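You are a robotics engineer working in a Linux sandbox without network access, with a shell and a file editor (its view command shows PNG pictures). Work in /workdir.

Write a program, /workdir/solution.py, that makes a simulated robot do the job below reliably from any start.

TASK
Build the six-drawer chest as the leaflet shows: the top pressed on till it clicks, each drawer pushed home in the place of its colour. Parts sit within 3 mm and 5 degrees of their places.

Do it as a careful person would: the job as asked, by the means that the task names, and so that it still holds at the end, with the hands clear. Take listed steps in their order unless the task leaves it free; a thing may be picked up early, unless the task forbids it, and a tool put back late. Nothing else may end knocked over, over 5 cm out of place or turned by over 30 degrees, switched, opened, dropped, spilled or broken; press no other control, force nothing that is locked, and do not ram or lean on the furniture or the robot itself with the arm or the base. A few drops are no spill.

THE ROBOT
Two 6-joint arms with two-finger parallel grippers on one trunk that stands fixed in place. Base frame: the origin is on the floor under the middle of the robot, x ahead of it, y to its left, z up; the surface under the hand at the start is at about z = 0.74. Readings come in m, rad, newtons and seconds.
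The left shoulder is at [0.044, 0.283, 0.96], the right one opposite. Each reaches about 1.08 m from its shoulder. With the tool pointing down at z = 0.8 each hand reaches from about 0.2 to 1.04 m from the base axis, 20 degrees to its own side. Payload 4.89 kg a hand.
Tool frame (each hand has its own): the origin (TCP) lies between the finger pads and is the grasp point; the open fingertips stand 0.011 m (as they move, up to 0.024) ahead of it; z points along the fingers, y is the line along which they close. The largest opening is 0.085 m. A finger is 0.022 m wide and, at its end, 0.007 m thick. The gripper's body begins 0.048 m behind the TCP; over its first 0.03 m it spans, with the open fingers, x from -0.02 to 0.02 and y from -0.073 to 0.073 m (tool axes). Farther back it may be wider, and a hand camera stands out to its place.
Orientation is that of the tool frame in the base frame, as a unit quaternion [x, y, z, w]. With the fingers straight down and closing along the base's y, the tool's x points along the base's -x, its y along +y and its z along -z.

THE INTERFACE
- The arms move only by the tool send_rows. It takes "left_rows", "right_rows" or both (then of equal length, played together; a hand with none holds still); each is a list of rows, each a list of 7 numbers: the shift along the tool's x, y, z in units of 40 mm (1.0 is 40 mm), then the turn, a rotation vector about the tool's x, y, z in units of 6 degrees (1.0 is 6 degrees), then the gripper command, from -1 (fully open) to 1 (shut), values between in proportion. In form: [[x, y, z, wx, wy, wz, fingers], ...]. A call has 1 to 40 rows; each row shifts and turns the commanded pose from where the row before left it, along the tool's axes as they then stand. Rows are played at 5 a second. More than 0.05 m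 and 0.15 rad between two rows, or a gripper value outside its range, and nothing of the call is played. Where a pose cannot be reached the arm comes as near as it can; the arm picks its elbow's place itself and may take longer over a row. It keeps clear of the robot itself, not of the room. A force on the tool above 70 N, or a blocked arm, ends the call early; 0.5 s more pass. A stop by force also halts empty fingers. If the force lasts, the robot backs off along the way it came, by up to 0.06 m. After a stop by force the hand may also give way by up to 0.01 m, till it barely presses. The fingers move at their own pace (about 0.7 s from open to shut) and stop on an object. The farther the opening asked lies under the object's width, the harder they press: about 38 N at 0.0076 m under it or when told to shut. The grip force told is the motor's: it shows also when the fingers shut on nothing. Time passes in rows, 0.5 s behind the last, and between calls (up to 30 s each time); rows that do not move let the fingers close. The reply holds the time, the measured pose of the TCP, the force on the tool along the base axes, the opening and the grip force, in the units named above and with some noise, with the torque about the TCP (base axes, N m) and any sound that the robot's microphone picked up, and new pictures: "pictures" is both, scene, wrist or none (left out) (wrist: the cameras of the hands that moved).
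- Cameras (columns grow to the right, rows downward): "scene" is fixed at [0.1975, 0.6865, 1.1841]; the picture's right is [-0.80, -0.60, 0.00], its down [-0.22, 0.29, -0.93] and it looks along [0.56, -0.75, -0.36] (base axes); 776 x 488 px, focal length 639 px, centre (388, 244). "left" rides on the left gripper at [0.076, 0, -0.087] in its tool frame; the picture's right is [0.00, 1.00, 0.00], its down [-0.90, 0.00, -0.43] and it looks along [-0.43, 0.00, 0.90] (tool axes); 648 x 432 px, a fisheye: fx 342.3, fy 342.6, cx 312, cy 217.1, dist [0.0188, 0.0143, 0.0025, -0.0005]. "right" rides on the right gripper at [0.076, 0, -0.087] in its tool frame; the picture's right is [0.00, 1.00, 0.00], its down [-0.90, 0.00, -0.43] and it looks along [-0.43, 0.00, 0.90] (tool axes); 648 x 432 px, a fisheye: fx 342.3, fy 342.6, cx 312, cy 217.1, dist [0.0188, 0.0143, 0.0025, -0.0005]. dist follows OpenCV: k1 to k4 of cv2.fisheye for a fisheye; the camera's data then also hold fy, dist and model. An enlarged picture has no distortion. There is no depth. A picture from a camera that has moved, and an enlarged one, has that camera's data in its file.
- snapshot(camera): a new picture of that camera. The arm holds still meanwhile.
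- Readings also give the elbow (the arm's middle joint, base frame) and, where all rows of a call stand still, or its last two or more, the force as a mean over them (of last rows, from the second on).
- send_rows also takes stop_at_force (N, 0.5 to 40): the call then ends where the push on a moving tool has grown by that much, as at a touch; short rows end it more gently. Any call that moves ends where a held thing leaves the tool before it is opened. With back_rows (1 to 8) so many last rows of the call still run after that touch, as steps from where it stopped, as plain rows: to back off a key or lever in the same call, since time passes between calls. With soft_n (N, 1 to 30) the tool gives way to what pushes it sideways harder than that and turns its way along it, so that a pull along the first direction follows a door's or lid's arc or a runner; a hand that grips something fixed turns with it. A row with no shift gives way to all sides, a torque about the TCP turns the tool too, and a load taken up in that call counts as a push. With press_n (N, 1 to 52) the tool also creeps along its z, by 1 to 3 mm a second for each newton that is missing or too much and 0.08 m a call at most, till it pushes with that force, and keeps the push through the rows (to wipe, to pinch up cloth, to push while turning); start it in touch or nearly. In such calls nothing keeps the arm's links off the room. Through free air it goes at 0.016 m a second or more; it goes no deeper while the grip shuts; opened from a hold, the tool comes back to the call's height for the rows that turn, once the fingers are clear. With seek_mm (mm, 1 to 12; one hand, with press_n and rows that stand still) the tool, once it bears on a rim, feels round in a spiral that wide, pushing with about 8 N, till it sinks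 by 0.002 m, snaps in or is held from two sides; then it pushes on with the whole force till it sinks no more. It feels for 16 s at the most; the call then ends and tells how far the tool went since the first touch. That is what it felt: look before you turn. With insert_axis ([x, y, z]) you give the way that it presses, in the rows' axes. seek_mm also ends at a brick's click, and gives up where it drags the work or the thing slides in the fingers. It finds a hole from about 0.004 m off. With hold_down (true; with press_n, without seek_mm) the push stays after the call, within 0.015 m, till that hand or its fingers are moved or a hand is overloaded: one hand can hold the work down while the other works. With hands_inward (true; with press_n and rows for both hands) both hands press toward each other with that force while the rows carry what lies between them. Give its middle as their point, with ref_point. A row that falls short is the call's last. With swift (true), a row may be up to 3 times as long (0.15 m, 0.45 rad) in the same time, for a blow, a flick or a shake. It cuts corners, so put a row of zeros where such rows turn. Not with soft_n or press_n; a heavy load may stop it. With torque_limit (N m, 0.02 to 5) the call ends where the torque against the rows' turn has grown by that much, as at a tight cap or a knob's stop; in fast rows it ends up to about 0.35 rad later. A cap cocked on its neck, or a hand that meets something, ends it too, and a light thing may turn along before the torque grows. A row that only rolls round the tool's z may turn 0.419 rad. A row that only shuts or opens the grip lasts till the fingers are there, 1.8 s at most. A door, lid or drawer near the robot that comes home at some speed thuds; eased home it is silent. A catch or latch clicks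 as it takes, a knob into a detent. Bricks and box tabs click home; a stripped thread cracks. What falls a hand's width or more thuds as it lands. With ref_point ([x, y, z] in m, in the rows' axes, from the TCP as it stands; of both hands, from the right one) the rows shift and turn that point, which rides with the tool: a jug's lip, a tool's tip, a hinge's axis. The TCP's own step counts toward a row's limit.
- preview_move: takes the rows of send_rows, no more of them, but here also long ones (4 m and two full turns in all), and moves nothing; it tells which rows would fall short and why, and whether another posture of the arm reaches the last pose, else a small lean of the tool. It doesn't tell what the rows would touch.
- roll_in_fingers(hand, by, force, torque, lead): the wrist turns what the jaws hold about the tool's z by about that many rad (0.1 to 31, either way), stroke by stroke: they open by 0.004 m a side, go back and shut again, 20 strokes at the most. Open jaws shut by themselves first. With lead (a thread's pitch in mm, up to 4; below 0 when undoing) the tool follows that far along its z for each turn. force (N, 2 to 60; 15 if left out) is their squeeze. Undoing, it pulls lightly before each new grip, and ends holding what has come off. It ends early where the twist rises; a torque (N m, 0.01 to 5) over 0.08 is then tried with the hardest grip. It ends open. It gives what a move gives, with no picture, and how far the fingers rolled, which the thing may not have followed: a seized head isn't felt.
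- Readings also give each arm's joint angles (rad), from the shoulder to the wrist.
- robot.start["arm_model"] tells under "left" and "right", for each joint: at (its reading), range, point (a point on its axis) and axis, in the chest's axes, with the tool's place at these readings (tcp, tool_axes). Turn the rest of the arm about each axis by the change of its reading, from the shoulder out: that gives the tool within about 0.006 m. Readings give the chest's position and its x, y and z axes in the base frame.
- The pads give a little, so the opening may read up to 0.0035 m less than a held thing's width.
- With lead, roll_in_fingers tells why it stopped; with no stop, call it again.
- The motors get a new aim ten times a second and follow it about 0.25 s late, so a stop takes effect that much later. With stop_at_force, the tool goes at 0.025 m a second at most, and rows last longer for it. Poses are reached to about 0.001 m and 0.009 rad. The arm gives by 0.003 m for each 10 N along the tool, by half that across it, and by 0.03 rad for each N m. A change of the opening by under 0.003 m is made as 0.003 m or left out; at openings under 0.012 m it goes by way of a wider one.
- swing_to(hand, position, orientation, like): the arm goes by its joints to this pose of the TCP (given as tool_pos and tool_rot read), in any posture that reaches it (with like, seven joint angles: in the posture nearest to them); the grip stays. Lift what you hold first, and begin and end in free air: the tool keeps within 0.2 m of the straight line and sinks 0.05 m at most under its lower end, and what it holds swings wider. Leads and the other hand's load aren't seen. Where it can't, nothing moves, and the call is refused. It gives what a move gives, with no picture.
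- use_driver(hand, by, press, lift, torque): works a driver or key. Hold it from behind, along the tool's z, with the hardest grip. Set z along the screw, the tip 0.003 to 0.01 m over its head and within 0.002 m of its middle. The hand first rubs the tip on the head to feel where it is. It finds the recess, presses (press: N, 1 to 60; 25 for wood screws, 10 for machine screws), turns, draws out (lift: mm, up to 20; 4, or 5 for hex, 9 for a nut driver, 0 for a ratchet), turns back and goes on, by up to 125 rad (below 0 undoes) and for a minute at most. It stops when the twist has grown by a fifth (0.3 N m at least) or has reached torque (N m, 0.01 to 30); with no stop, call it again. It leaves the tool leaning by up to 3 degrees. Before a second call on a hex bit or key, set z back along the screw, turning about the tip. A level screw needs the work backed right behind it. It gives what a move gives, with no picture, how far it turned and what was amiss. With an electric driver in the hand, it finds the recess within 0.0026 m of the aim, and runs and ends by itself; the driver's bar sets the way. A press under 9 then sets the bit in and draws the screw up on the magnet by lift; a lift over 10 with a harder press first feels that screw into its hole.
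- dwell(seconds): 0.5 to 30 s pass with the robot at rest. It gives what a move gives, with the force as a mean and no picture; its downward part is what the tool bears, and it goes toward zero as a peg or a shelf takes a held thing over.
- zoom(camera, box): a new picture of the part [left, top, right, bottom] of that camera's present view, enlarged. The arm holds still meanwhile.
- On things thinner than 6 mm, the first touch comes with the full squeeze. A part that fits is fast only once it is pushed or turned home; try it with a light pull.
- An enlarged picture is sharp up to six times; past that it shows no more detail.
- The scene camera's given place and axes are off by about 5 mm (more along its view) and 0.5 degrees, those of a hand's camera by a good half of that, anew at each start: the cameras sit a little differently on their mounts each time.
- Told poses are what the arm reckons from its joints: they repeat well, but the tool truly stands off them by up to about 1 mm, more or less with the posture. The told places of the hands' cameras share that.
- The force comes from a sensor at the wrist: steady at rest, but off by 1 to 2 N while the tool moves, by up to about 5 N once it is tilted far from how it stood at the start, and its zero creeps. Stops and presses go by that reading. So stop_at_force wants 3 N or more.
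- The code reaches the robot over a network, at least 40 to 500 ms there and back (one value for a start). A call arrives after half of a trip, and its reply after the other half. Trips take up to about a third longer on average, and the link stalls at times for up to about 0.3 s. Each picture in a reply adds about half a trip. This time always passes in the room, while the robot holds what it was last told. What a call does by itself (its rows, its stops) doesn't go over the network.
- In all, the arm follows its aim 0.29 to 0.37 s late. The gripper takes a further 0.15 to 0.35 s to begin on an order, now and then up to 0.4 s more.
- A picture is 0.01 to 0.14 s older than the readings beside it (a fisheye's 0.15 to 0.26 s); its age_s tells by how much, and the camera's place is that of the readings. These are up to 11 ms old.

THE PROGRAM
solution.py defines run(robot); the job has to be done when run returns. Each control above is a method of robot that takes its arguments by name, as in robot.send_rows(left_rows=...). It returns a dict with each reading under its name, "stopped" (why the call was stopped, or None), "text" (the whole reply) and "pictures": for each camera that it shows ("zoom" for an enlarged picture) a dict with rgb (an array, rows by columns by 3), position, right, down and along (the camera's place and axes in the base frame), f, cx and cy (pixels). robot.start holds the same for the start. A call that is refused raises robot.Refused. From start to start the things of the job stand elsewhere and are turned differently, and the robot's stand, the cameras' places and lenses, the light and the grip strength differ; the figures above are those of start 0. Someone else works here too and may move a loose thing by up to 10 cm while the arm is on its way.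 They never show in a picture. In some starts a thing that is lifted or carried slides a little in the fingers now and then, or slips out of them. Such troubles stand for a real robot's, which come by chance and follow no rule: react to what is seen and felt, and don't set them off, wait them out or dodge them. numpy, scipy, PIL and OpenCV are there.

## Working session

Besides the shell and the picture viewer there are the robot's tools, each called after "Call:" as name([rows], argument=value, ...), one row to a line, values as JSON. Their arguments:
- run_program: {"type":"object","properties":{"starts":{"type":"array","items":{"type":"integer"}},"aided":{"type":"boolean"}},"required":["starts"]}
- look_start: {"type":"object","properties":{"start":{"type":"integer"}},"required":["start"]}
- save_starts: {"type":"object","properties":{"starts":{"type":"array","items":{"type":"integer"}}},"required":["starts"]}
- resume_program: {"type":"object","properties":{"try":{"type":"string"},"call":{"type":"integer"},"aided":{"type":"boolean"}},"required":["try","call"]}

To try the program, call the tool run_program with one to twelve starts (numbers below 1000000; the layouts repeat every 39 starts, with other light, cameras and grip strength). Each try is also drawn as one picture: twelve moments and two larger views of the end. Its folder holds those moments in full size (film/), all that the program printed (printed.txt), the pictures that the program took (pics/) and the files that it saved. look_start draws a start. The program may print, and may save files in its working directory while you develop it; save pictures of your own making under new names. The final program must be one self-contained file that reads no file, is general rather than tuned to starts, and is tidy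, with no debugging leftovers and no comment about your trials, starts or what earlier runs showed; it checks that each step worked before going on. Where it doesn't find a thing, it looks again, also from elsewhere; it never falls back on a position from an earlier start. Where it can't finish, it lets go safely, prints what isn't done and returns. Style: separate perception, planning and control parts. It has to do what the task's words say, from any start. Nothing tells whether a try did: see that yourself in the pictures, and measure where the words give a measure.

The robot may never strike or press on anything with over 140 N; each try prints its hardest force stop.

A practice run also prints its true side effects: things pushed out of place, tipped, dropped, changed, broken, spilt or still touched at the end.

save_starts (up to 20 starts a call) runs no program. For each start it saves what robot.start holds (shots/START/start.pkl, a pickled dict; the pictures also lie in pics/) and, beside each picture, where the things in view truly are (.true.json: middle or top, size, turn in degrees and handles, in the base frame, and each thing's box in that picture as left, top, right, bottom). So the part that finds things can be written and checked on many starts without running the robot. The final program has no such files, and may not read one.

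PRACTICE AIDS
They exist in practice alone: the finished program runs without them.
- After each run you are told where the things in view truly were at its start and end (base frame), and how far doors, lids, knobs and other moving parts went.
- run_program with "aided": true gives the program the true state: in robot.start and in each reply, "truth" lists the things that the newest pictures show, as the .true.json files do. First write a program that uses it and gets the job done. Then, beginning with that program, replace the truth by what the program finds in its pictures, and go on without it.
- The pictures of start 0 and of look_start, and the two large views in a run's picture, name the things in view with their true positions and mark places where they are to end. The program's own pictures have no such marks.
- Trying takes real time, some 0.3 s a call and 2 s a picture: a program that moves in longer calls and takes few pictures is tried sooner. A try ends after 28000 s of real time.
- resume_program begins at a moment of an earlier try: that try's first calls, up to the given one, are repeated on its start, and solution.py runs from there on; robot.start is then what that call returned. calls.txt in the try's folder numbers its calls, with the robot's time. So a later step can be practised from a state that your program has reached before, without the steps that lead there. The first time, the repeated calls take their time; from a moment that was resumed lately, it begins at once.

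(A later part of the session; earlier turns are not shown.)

```bash
cd /workdir && grep -vE "^\[ *[0-9]+\]     #[0-9]+ .*\| $" runs/012_start1/log.txt | grep -v "part in frame" | cut -c1-270 | awk 'NR<=62 || /drawer/ || NR>100' | head -130
```

```text
[ 314] CHECKPOINT call 121 t=None surveyed
[ 314] STEP place_back [54.6  0.  10. ] ()
[ 314]   eases [6.3, -5.5]
[ 325]   still there back sheet 1.0 (-0.74 0.12 0.19 | 0.08 0.02 -0.07)
[ 362]   gauge back sheet 0.95 moved (-0.89 0.82 0.72 | -0.04 0.53 0.26) frame (867.28 -119.73 752.73 | 0.07 0.08 -0.10)
[ 384] CHECKPOINT call 140 t=333.3 handed over
[ 401]   gauge back sheet 0.75 moved (1.41 0.16 2.05 | 0.05 -0.82 0.00) frame (866.70 -118.63 752.84 | 0.07 0.08 -0.00)
[ 409]   gauge back sheet 0.87 moved (-2.65 -0.29 -2.68 | -0.13 0.87 -0.02) frame (866.68 -118.93 752.92 | 0.07 0.08 0.03)
[ 412]   settled after 1 [[-0.37, -0.23, -0.18], [-0.37, -0.15, -0.34]]
[ 416]   stage -4.5 False [[-73.96, -0.41, -4.4], [76.99, -0.24, -0.3]] [-0.56  0.27 -3.35]
[ 419]   stage -4.5 False [[-75.06, -0.31, -4.5], [75.89, -0.14, -0.4]] [-0.5   0.55 -3.63]
[ 423]   stage -7 False [[-76.04, -0.17, -6.96], [74.96, -0.1, -6.96]] [-0.62 -0.42 -4.22]
[ 431]   stage -20 False [[-75.66, -0.28, -19.96], [75.34, -0.21, -19.96]] [-0.59 -0.71 -3.36]
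[ 442]   down 9 False (-0.44 0.28 8.40 | -0.05 -0.11 -0.08) [-0.6   0.52 -4.24]
[ 448] CHECKPOINT call 155 t=368.9 placed
[ 448] STEP place_top [  0.   0. 130.] ()
[ 448]   eases [-80.8, -52.1, -24.6, -80.8, -109.9, -10.6, 3.1, 0.7, -13.4, 3.1, 5.4, 6.2]
[ 460]   still there top 0.91 (-0.11 0.99 -0.19 | -0.00 -0.00 -0.01)
[ 460]   marks top [0.   0.46]
[ 498]   gauge top 0.91 moved (-0.06 2.63 -1.12 | 2.11 0.00 0.08) frame (866.20 -119.02 752.97 | 0.07 0.08 -0.03)
[ 502]   settled after 2 [[0.23, -0.55, -0.31], [-0.25, -0.55, -0.3]]
[ 502] CHECKPOINT call 170 t=417.0 top hovering
[ 507]     #171 t=421 right [ 865.5 -120.7  922.4] err [0. 0. 0.] [0. 0. 0.] F [-1.4 -0.3 -2.6] T [0.1, -0.12, -0.09] gap 14.1 | stopped in row 14 (right hand): the force on the tool changed by as much as was asked; the commanded pose now lies on the row's line, as far 
[ 507]   down True (0.41 -0.25 1.01 | 0.00 -0.01 0.21) [-1.4 -0.3 -2.6]
[ 512]     #172 t=424 right [ 865.7 -120.6  922.1] err [0. 0. 0.] [0. 0. 0.] F [-1.7  0.2  0. ] T [0.08, -0.1, -0.04] gap 14.1 | stopped in row 14 (right hand): the force on the tool changed by as much as was asked; the commanded pose now lies on the row's line, as far 
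[ 512]   down True (0.77 0.01 0.72 | 0.24 -0.25 0.16) [-1.7  0.2  0. ]
[ 518]     #173 t=428 right [ 865.1 -120.3  921.4] err [ 0.   0.1 12. ] [ 0.2 -0.2  0.1] F [-2.7  2.7 19.5] T [0.21, 0.02, -0.04] gap 14.1 | heard: snap
[ 518]   down False (0.13 0.30 0.02 | 0.24 -0.19 -0.15) [-2.74  2.74 19.5 ]
[ 523]   gauge top 0.94 moved (-0.14 -0.48 -0.17 | -0.31 0.03 -0.10) frame (866.67 -119.27 752.81 | 0.07 0.08 0.21)
[ 530] CHECKPOINT call 177 t=434.4 placed
[ 530] STEP place_shelf [-61.35  32.9   46.2 ] ()
[ 530]   eases [2.8, 2.8, 2.7, 2.8, 2.6, 2.7, 2.7, -3.8]
[ 541]   still there shelf 1.0 (0.66 0.05 -0.36 | 0.00 -0.00 0.05)
[ 541]   marks shelf [1. 0.]
[ 559]   gauge shelf 0.99 moved (1.12 -0.43 0.02 | 0.06 3.77 0.43) frame (866.68 -119.44 752.99 | 0.07 0.08 0.01)
[ 561]   settled after 1 [[0.5, -0.35, -0.1], [0.5, -0.17, -0.02]]
[ 568]   slid False (-27.80 -0.57 1.53 | 0.07 -0.04 0.09) [0.47 0.23 0.56]
[ 585]   pushed False [-0.2 -0.8  0.6] [0.9  0.45 1.31]
[ 588] CHECKPOINT call 196 t=484.7 placed
[ 588] STEP place_shelf [-61.35 -32.9   46.2 ] ()
[ 588]   eases [2.8, 2.8, 2.7, 2.6, 2.7, 2.7]
[ 593]   still there shelf 1.0 (0.28 0.20 -0.02 | -0.00 -0.00 0.00)
[ 593]   marks shelf [1. 0.]
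[ 612]   gauge shelf 0.99 moved (1.17 -0.13 0.18 | 0.04 -0.10 0.36) frame (866.81 -119.99 752.80 | 0.07 0.08 0.01)
[ 620]   settled after 3 [[0.63, 0.25, -0.33], [0.63, 0.46, 0.24]]
[ 631]   slid False (-27.57 -0.65 2.60 | 0.01 -0.29 0.25) [-0.12  0.39  4.2 ]
[ 648]   pushed False [0.  0.1 0.1] [0.6  0.27 0.71]
[ 651] CHECKPOINT call 216 t=531.8 placed
[ 651] STEP place_shelf [-61.35  32.9   87.1 ] ()
[ 651]   eases [2.8, 2.7, 2.7, 2.7]
[ 657]   still there shelf 1.0 (0.15 0.16 -0.03 | -0.00 -0.00 -0.04)
[ 657]   marks shelf [1. 0.]
[ 673]   gauge shelf 1.0 moved (1.09 -0.23 -0.21 | 0.02 -0.01 0.41) frame (866.53 -119.80 753.25 | 0.07 0.08 -0.04)
[ 682]   settled after 4 [[-0.09, -0.4, -0.14], [-0.09, -0.46, -0.46]]
[ 686]     #230 t=561 left [715.6 -86.9 857.8] err [0. 0. 0.] [0. 0. 0.] F [0.6 0.1 0.3] T [-0.13, 0.34, -0.04] gap 54.7 | stopped in row 9 (left hand): the force on the tool changed by as much as was asked; the commanded pose now lies on the row's line, as far along as
[ 686]   slid True (-93.09 -0.18 2.19 | -0.01 0.16 -0.03) [0.6 0.1 0.3]
[ 693]   gauge shelf 0.98 moved (-0.08 -0.29 0.01 | -0.14 2.52 -0.11) frame (866.86 -119.96 753.26 | 0.07 0.08 -0.26)
[ 697]   settled after 2 [[0.37, 0.15, -0.39], [0.36, -0.17, -0.47]]
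[ 705]   slid False (-27.93 -0.03 3.04 | 0.17 0.04 -0.16) [1.03 0.5  1.17]
[ 719]   pushed False [-0.3 -0.1 -0.3] [1.11 0.04 1.01]
[ 721] CHECKPOINT call 242 t=588.8 placed
[ 721] STEP place_shelf [-61.35 -32.9   87.1 ] ()
[ 772] STEP place_drawer [-61.35  32.9   10.  ] ('yellow', 0.65)
[ 785]   still there yellow drawer 1.0 (0.61 -0.65 -0.61 | 0.00 -0.00 -0.04)
[ 808]   gauge yellow drawer 1.0 moved (0.78 0.02 -0.17 | 0.12 -0.01 0.06) frame (866.66 -119.44 752.11 | 0.07 0.08 0.04)
[ 821]   gauge yellow drawer 0.99 moved (-0.00 -0.14 -0.06 | -0.02 -0.02 -0.05) frame (866.35 -119.55 751.98 | 0.07 0.08 -0.03)
[ 844]   gauge yellow drawer 1.0 moved (0.32 -0.03 -0.52 | -0.08 -0.04 0.06) frame (866.26 -119.73 751.83 | 0.07 0.08 -0.10)
[ 870]   gauge yellow drawer 1.0 moved (-0.48 -0.15 0.31 | 0.01 0.07 0.03) frame (866.16 -119.62 751.74 | 0.07 0.08 0.01)
```

```bash
cd /workdir && sed -n '/STEP place_drawer/,$p' runs/012_start1/log.txt | cut -c1-210 | head -42; grep "#171" runs/012_start1/log.txt | cut -c120-;  grep -E "#18[5-9]|#19[0-6]|#20[3-9]" runs/012_start1/log.txt | cut -c1-170; ls runs/012_start1/*.jpg
```

```text
[ 772] STEP place_drawer [-61.35  32.9   10.  ] ('yellow', 0.65)
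[ 772]   eases [-135.9, -135.9, -36.9, -36.9, 6.4, 6.4, -0.7, 3.1]
[ 777]     #261 t=635 left [ 471.2  378.8 1122.1] err [ 1.2 -1.5  2.1] [-0.1  0.2  0.1] F [-0.3  0.6  1.1] T [0.05, 0.03, 0.0] gap 0.0 | 
[ 779]     #262 t=636 right [ 469.8 -397.2 1121.7] err [ 0.1 -0.1 -0.1] [ 0.  0. -0.] F [-0.4 -0.2  0.1] T [0.05, -0.05, 0.02] gap 61.1 | 
[ 782]     #263 t=640 right [ 869.2 -361.9  838.4] err [-0.  -0.5 -0.4] [ 0.2  0.  -0.1] F [-0.4  0.8 -0.7] T [-0.09, -0.24, -0.04] gap 61.1 | 
[ 785]   still there yellow drawer 1.0 (0.61 -0.65 -0.61 | 0.00 -0.00 -0.04)
[ 787]     #265 t=642 right [ 870.5 -362.   838.5] err [0.7 0.1 0.1] [ 0.2  0.  -0.2] F [-1.1  0.8 -0.6] T [-0.08, -0.22, -0.01] gap 61.1 | 
[ 790]     #266 t=646 right [ 869.7 -362.2  783. ] err [-0.1 -0.1 -0.2] [ 0.2  0.  -0.2] F [-1.2  0.6 -0.4] T [-0.02, -0.21, 0.01] gap 61.1 | 
[ 793]     #267 t=648 right [ 869.7 -362.3  783.3] err [-0.1 -0.2  0.1] [-0.1  0.  -0.1] F [-1.2  0.7  1.5] T [-0.07, -0.22, -0.01] gap 54.1 | 
[ 796]     #268 t=651 right [ 868.9 -362.6  837.6] err [-0.9 -0.5 -0.6] [ 0.  0. -0.] F [-1.2  0.6 -1.4] T [-0.05, -0.19, -0.03] gap 54.1 | 
[ 805]     #269 t=657 right [690.3 -87.7 793.7] err [ 0.3 -0.3 -0.1] [ 0.1 -0.1 -0.1] F [-1.4  0.8 -1.4] T [-0.03, -0.23, 0.01] gap 54.1 | 
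[ 808]   gauge yellow drawer 1.0 moved (0.78 0.02 -0.17 | 0.12 -0.01 0.06) frame (866.66 -119.44 752.11 | 0.07 0.08 0.04)
[ 808]         part in frame (-193.43 31.83 11.03 | 0.00 -0.09 0.24)
[ 810]     #271 t=660 right [702.2 -86.6 793. ] err [-0.2  0.1 -0.3] [-0.1 -0.1 -0.2] F [-1.2  0.7 -1.2] T [-0.07, -0.22, -0.01] gap 54.1 | 
[ 813]     #272 t=662 right [702.3 -86.5 793.1] err [-0.1  0.2 -0.2] [-0.   0.   0.2] F [-1.3  0.6 -1.4] T [-0.04, -0.22, 0.0] gap 54.1 | 
[ 813]   settled after 2 [[-0.15, 0.31, -0.17], [-0.15, -0.1, -0.25]]
[ 816]     #273 t=663 right [709.9 -87.2 792.7] err [0. 0. 0.] [0. 0. 0.] F [-2.9  1.1 -1.5] T [-0.06, -0.23, 0.03] gap 54.1 | stopped in row 4 (right hand): the force on the tool changed by as much as was aske
[ 816]   slid True (-112.61 -0.44 0.13 | 0.08 0.15 -0.10) [-2.9  1.1 -1.5]
[ 818]     #274 t=665 right [688.3 -86.1 793.7] err [-0.1  0.6  0.4] [-0.   0.   0.2] F [-1.3  0.6 -1.2] T [-0.04, -0.16, -0.01] gap 54.1 | 
[ 821]   gauge yellow drawer 0.99 moved (-0.00 -0.14 -0.06 | -0.02 -0.02 -0.05) frame (866.35 -119.55 751.98 | 0.07 0.08 -0.03)
[ 821]         part in frame (-195.24 33.34 11.13 | 0.08 0.02 -0.19)
[ 823]     #276 t=668 right [701.7 -85.2 793.7] err [-0.5  1.3  0.5] [0.  0.  0.2] F [-1.5  0.8 -1.7] T [-0.07, -0.28, -0.02] gap 54.1 | 
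[ 826]     #277 t=670 right [702.7 -85.9 793.7] err [0.5 0.6 0.5] [ 0.1 -0.3  0.3] F [-1.3  0.7 -1.2] T [-0.05, -0.2, -0.01] gap 54.1 | 
[ 829]     #278 t=672 right [702.6 -86.2 793.4] err [0.4 0.3 0.2] [-0.1 -0.1 -0.2] F [-1.2  1.  -1.6] T [-0.09, -0.22, -0.01] gap 54.1 | 
[ 831]     #279 t=674 right [702.5 -86.2 793.7] err [0.3 0.3 0.5] [-0.1 -0.1 -0.2] F [-1.5  0.6 -1.6] T [-0.08, -0.26, -0.02] gap 54.1 | 
[ 834]     #280 t=676 right [702.2 -86.5 793.1] err [ 0.  -0.  -0.1] [0.1 0.  0.3] F [-1.4  0.8 -1.4] T [-0.09, -0.2, -0.02] gap 54.1 | 
[ 836]     #281 t=678 right [702.2 -86.8 793.3] err [ 0.  -0.3  0.1] [-0.1  0.2 -0.2] F [-1.   0.8 -1.3] T [-0.09, -0.17, -0.02] gap 54.1 | 
[ 836]   settled after 6 [[-0.1, -0.44, 0.17], [-0.11, 0.07, -0.31]]
[ 839]     #282 t=680 right [709.9 -86.6 792.8] err [0. 0. 0.] [0. 0. 0.] F [-3.   0.7 -1.2] T [-0.07, -0.18, -0.05] gap 54.1 | stopped in row 4 (right hand): the force on the tool changed by as much as was ask
[ 839]   slid True (-112.40 -0.19 0.33 | 0.01 0.24 0.15) [-3.   0.7 -1.2]
[ 842]     #283 t=682 right [688.5 -85.9 793.6] err [0.3 0.5 0.4] [-0.1 -0.1 -0.1] F [-1.   0.6 -1.4] T [-0.03, -0.13, 0.0] gap 54.1 | 
[ 844]   gauge yellow drawer 1.0 moved (0.32 -0.03 -0.52 | -0.08 -0.04 0.06) frame (866.26 -119.73 751.83 | 0.07 0.08 -0.10)
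[ 844]         part in frame (-194.59 33.33 10.63 | -0.08 -0.16 0.28)
[ 846]     #285 t=684 right [701.8 -85.4 793.7] err [-0.   0.6  0.1] [ 0.2 -0.3  0.1] F [-1.2  0.5 -1.7] T [-0.03, -0.24, 0.0] gap 54.1 | 
[ 849]     #286 t=686 right [701.8 -85.2 794.1] err [-0.   0.8  0.5] [ 0.3 -0.2  0.1] F [-1.6  0.5 -1.3] T [-0.03, -0.26, 0.0] gap 54.1 | 
[ 851]     #287 t=688 right [701.8 -86.  794. ] err [-0.  -0.   0.4] [ 0.3 -0.   0.1] F [-1.8  0.7 -1.1] T [-0.06, -0.26, 0.0] gap 54.1 | 
[ 853]     #288 t=690 right [701.8 -85.9 794.1] err [-0.   0.1  0.5] [ 0.2 -0.4  0.1] F [-1.   0.5 -1.2] T [-0.04, -0.17, 0.0] gap 54.1 | 
[ 856]     #289 t=692 right [701.8 -85.6 793.6] err [-0.   0.4  0. ] [-0.1 -0.3  0.2] F [-1.5  0.5 -1.4] T [-0.05, -0.22, -0.01] gap 54.1 | 
[ 858]     #290 t=694 right [701.9 -85.8 793.7] err [0.1 0.2 0.1] [-0.2 -0.  -0.1] F [-1.1  0.5 -1.4] T [-0.02, -0.19, 0.01] gap 54.1 | 
[ 861]     #291 t=696 right [702.1 -85.7 793.9] err [0.3 0.3 0.3] [-0.1 -0.   0.2] F [-1.4  0.6 -1.8] T [-0.05, -0.21, 0.0] gap 54.1 | 
[ 861]   settled after 7 [[0.28, 0.39, 0.34], [0.28, 0.1, 0.37]]
[ 865]     #292 t=698 right [709.9 -86.2 793. ] err [0. 0. 0.] [0. 0. 0.] F [-1.9  0.8 -2. ] T [-0.07, -0.24, -0.01] gap 54.1 | stopped in row 4 (right hand): the force on the tool changed by as much as was ask
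ap 14.1 | stopped in row 14 (right hand): the force on the tool changed by as much as was asked; the commanded pose now lies on the row's line, as far along as the tool got
[ 552]     #185 t=457 left [671.2 259.1 833.6] err [-0.2 -0.3 -0.1] [ 0.  -0.2 -0. ] F [0.9 0.1 0.3] T [-0.05, 0.24, -0.03] gap 55.2 | 
[ 556]     #186 t=461 left [676.6 -87.6 815.7] err [ 0.5 -0.5 -0.1] [-0.   0.2 -0. ] F [ 1.  -0.1  0.4] T [-0.11, 0.2, -0.04] gap 54.7 | 
[ 561]     #188 t=463 left [688.6 -86.6 816.1] err [ 0.5 -0.4 -0.1] [-0.1 -0.  -0. ] F [1.  0.7 0.5] T [-0.17, 0.29, -0.1] gap 54.7 | 
[ 568]     #189 t=469 left [780.3 -86.8 815.6] err [ 0.2 -0.6 -0.5] [-0.1 -0.  -0. ] F [0.5 0.2 0.6] T [-0.11, 0.17, -0.05] gap 54.7 | 
[ 570]     #190 t=471 left [780.6 -86.8 814.6] err [ 0.5 -0.6  0.2] [-0.1 -0.1 -0. ] F [0.6 0.5 1.4] T [-0.12, 0.16, -0.02] gap 54.7 | 
[ 572]     #191 t=472 left [780.7 -86.7 813.8] err [ 0.5 -0.3 -0.6] [-0.1 -0.1 -0. ] F [0.7 0.4 1.7] T [-0.1, 0.2, -0.02] gap 68.0 | 
[ 574]     #192 t=475 left [725.4 -87.1 823.9] err [ 0.2 -0.7 -0.5] [-0.1 -0.1 -0.1] F [0.9 0.8 0.9] T [-0.15, 0.23, -0.09] gap 68.0 | 
[ 576]     #193 t=477 left [725.4 -87.1 824. ] err [ 0.1 -0.6 -0.3] [-0.1 -0.1 -0.1] F [1.3 0.6 0.9] T [-0.16, 0.24, -0.08] gap 0.0 | 
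[ 578]     #194 t=479 left [746.3 -86.6 812.1] err [-0.   0.  -0.1] [ 0.1  0.  -0.3] F [1.2 0.5 1.7] T [-0.16, 0.32, -0.08] gap 0.0 | 
[ 585]     #195 t=482 left [782.8 -87.4 811.8] err [ 0.5 -0.8 -0.3] [-0.   0.  -0.2] F [0.9 0.4 1.3] T [-0.13, 0.22, -0.05] gap 0.0 | 
[ 587]     #196 t=485 left [733.1 -87.  812.9] err [ 0.8 -0.4  0.7] [-0.   0.  -0.2] F [1.1 0.5 1.3] T [-0.16, 0.3, -0.09] gap 0.0 | 
[ 605]     #203 t=500 left [671.2 173.2 833.5] err [-0.1 -0.3 -0.2] [-0.2  0.2 -0.2] F [1.  0.3 0.6] T [-0.09, 0.21, -0.03] gap 54.7 | 
[ 610]     #204 t=504 left [ 677.4 -152.4  815.3] err [ 0.8  0.1 -0.5] [-0.   0.  -0.4] F [1.  0.  0.2] T [-0.15, 0.18, -0.08] gap 54.7 | 
[ 615]     #206 t=506 left [ 690.3 -152.7  814.7] err [ 0.8  0.2 -0.7] [-0.  -0.1 -0.2] F [0.8 0.1 0.7] T [-0.09, 0.17, -0.03] gap 54.7 | 
[ 617]     #207 t=508 left [ 690.4 -152.5  815.3] err [ 0.9  0.4 -0.1] [-0.1  0.1 -0.2] F [1.1 0.  1.2] T [-0.1, 0.3, -0.04] gap 54.7 | 
[ 620]     #208 t=510 left [ 690.1 -152.6  815.1] err [ 0.6  0.3 -0.3] [-0.  -0.3 -0.1] F [1.1 0.1 1.1] T [-0.09, 0.32, -0.04] gap 54.7 | 
[ 631]     #209 t=516 left [ 781.9 -153.5  815.9] err [ 0.4 -0.6  0.6] [-0.1 -0.3 -0.2] F [-0.1  0.4  4.2] T [-0.12, 0.13, -0.03] gap 54.7 | 
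runs/012_start1/d001_there_back_sheet.jpg
runs/012_start1/d002_gauge_back_sheet.jpg
runs/012_start1/d003_gauge_back_sheet.jpg
runs/012_start1/d004_gauge_back_sheet.jpg
runs/012_start1/d005_there_top.jpg
runs/012_start1/d006_gauge_top.jpg
runs/012_start1/d007_gauge_top.jpg
runs/012_start1/d008_there_shelf.jpg
runs/012_start1/d009_gauge_shelf.jpg
runs/012_start1/d010_there_shelf.jpg
runs/012_start1/d011_gauge_shelf.jpg
runs/012_start1/d012_there_shelf.jpg
runs/012_start1/d013_gauge_shelf.jpg
runs/012_start1/d014_gauge_shelf.jpg
runs/012_start1/d015_there_shelf.jpg
runs/012_start1/d016_gauge_shelf.jpg
runs/012_start1/d017_there_yellow_drawer.jpg
runs/012_start1/d018_gauge_yellow_drawer.jpg
runs/012_start1/d019_gauge_yellow_drawer.jpg
runs/012_start1/d020_gauge_yellow_drawer.jpg
runs/012_start1/d021_gauge_yellow_drawer.jpg
```

View /workdir/runs/012_start1/d019_gauge_yellow_drawer.jpg

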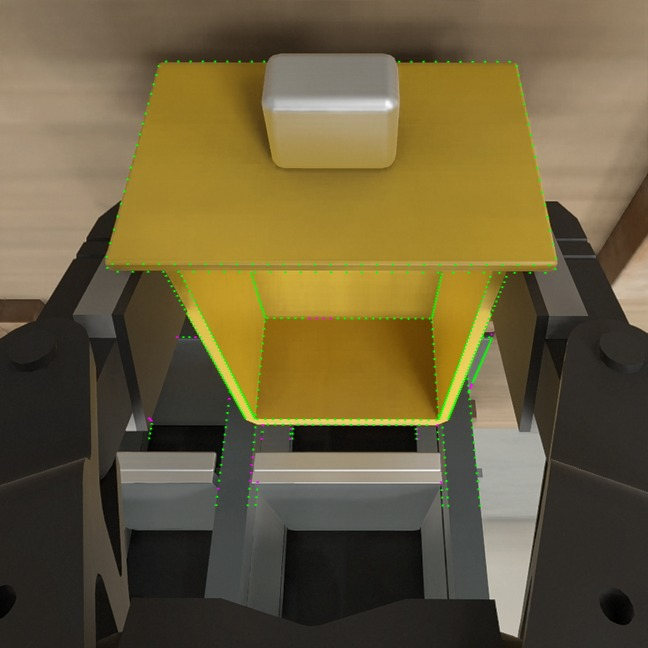

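View /workdir/runs/012_start1/film.png

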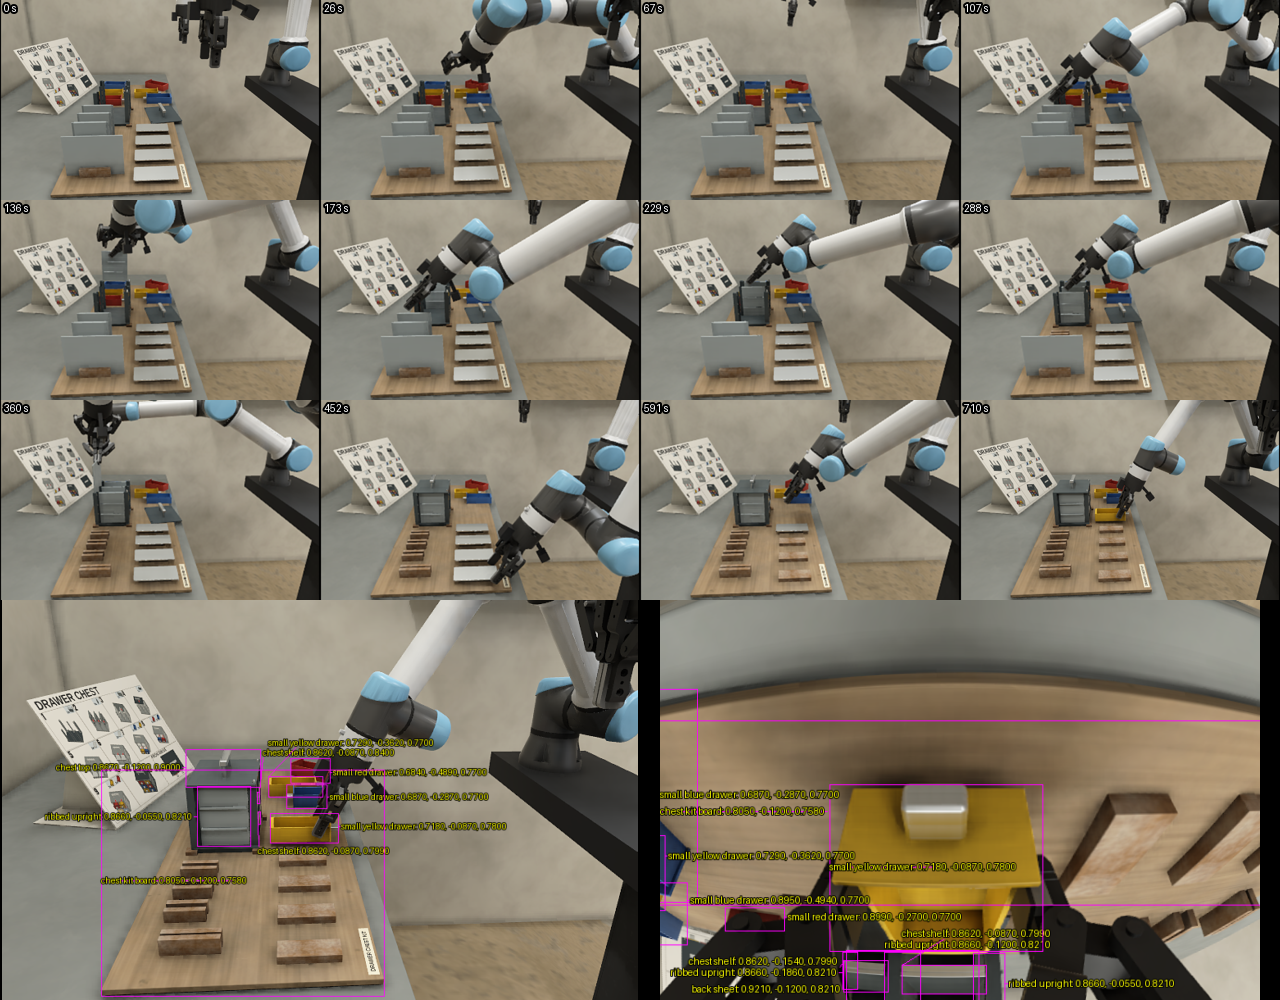

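```bash
cd /workdir && python3 - <<'EOF'
import cv2,numpy as np
a=[cv2.imread(f'runs/012_start1/{n}.jpg') for n in('d003_gauge_back_sheet','d004_gauge_back_sheet')]
cv2.imwrite('/tmp/m.png',np.vstack(a))
EOF
```

```text
(no output)
```

View /tmp/m.png

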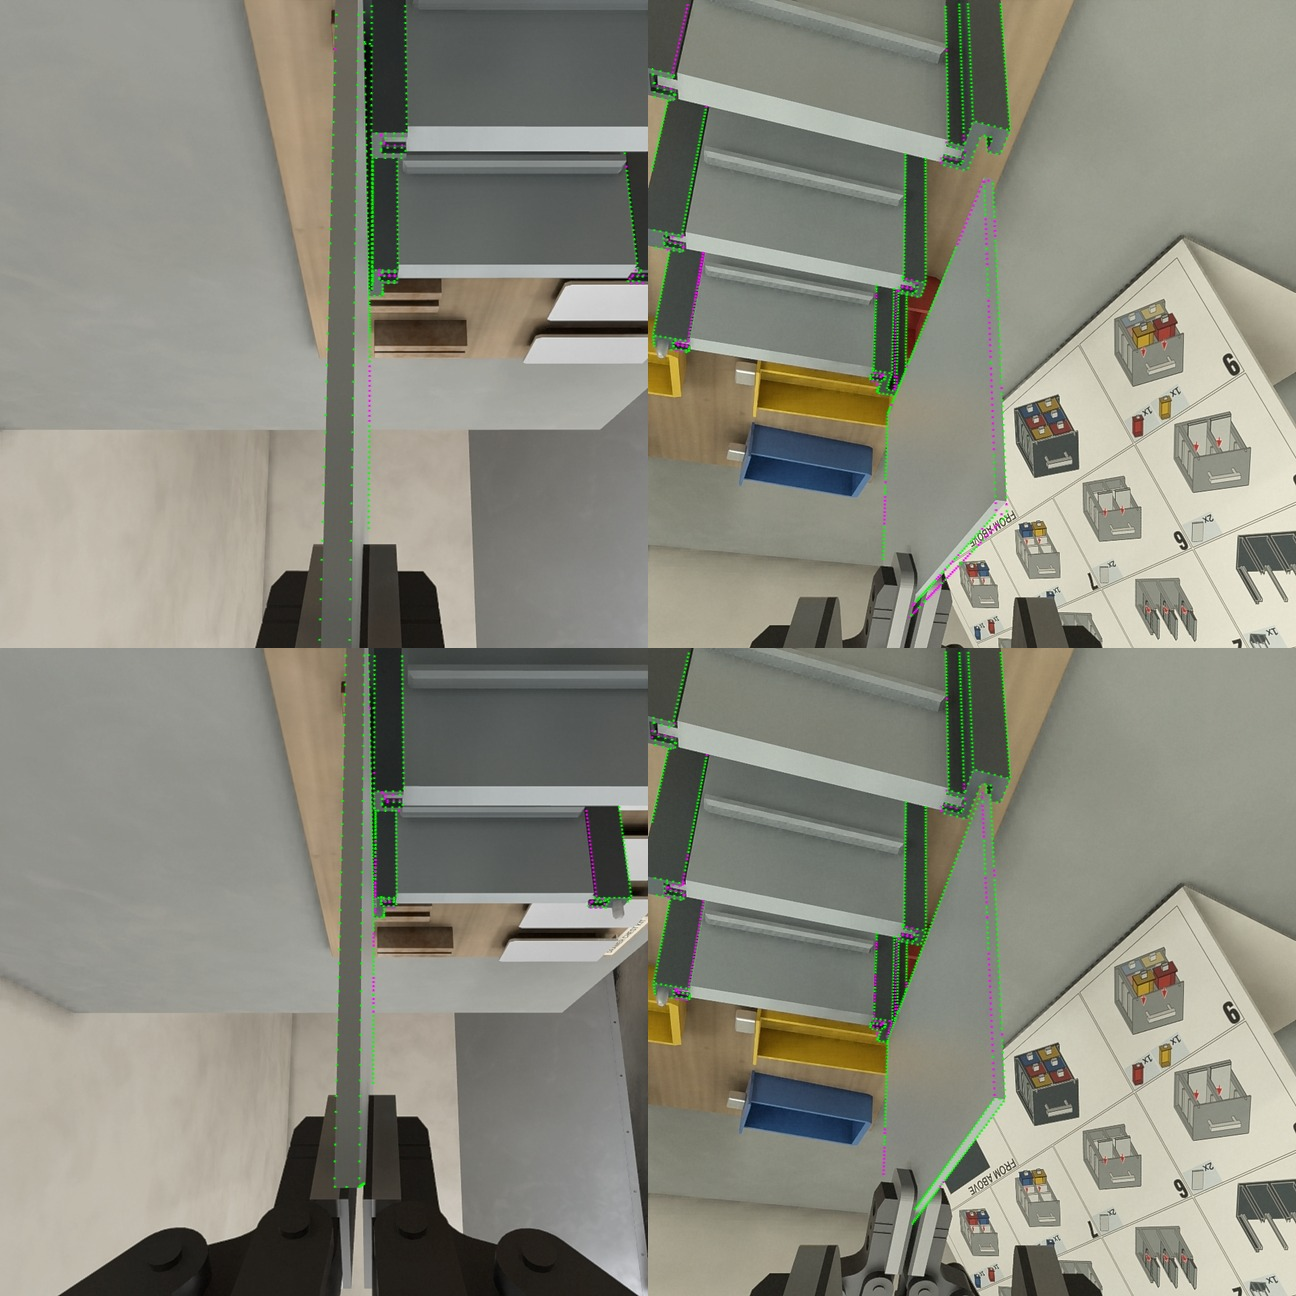

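```bash
cd /workdir; ls; wc -l src/*.py dev/*
```

```text
dev
pics
runs
shots
solution.py
src
start0
    57 src/dbg.py
   135 src/p0_geometry.py
   164 src/p1_shapes.py
   404 src/p2_perception.py
   225 src/p3_planning.py
   124 src/p4_control.py
   188 src/p5_job.py
   296 src/p6_build.py
    56 dev/base.py
    14 dev/build.py
    17 dev/e1.py
    32 dev/e2.py
    26 dev/e3.py
    17 dev/e4.py
     9 dev/e5.py
    33 dev/fake.py
    23 dev/g_frame.py
    49 dev/g_parts.py
    39 dev/g_parts2.py
   105 dev/geofit.py
    10 dev/kin.py
    20 dev/lib.py
    12 dev/mont.py
     1 dev/plan_all.sh
    30 dev/t_plan.py
    22 dev/t_search.py
    31 dev/tools.py
     8 dev/x_room.py
  2147 total
```

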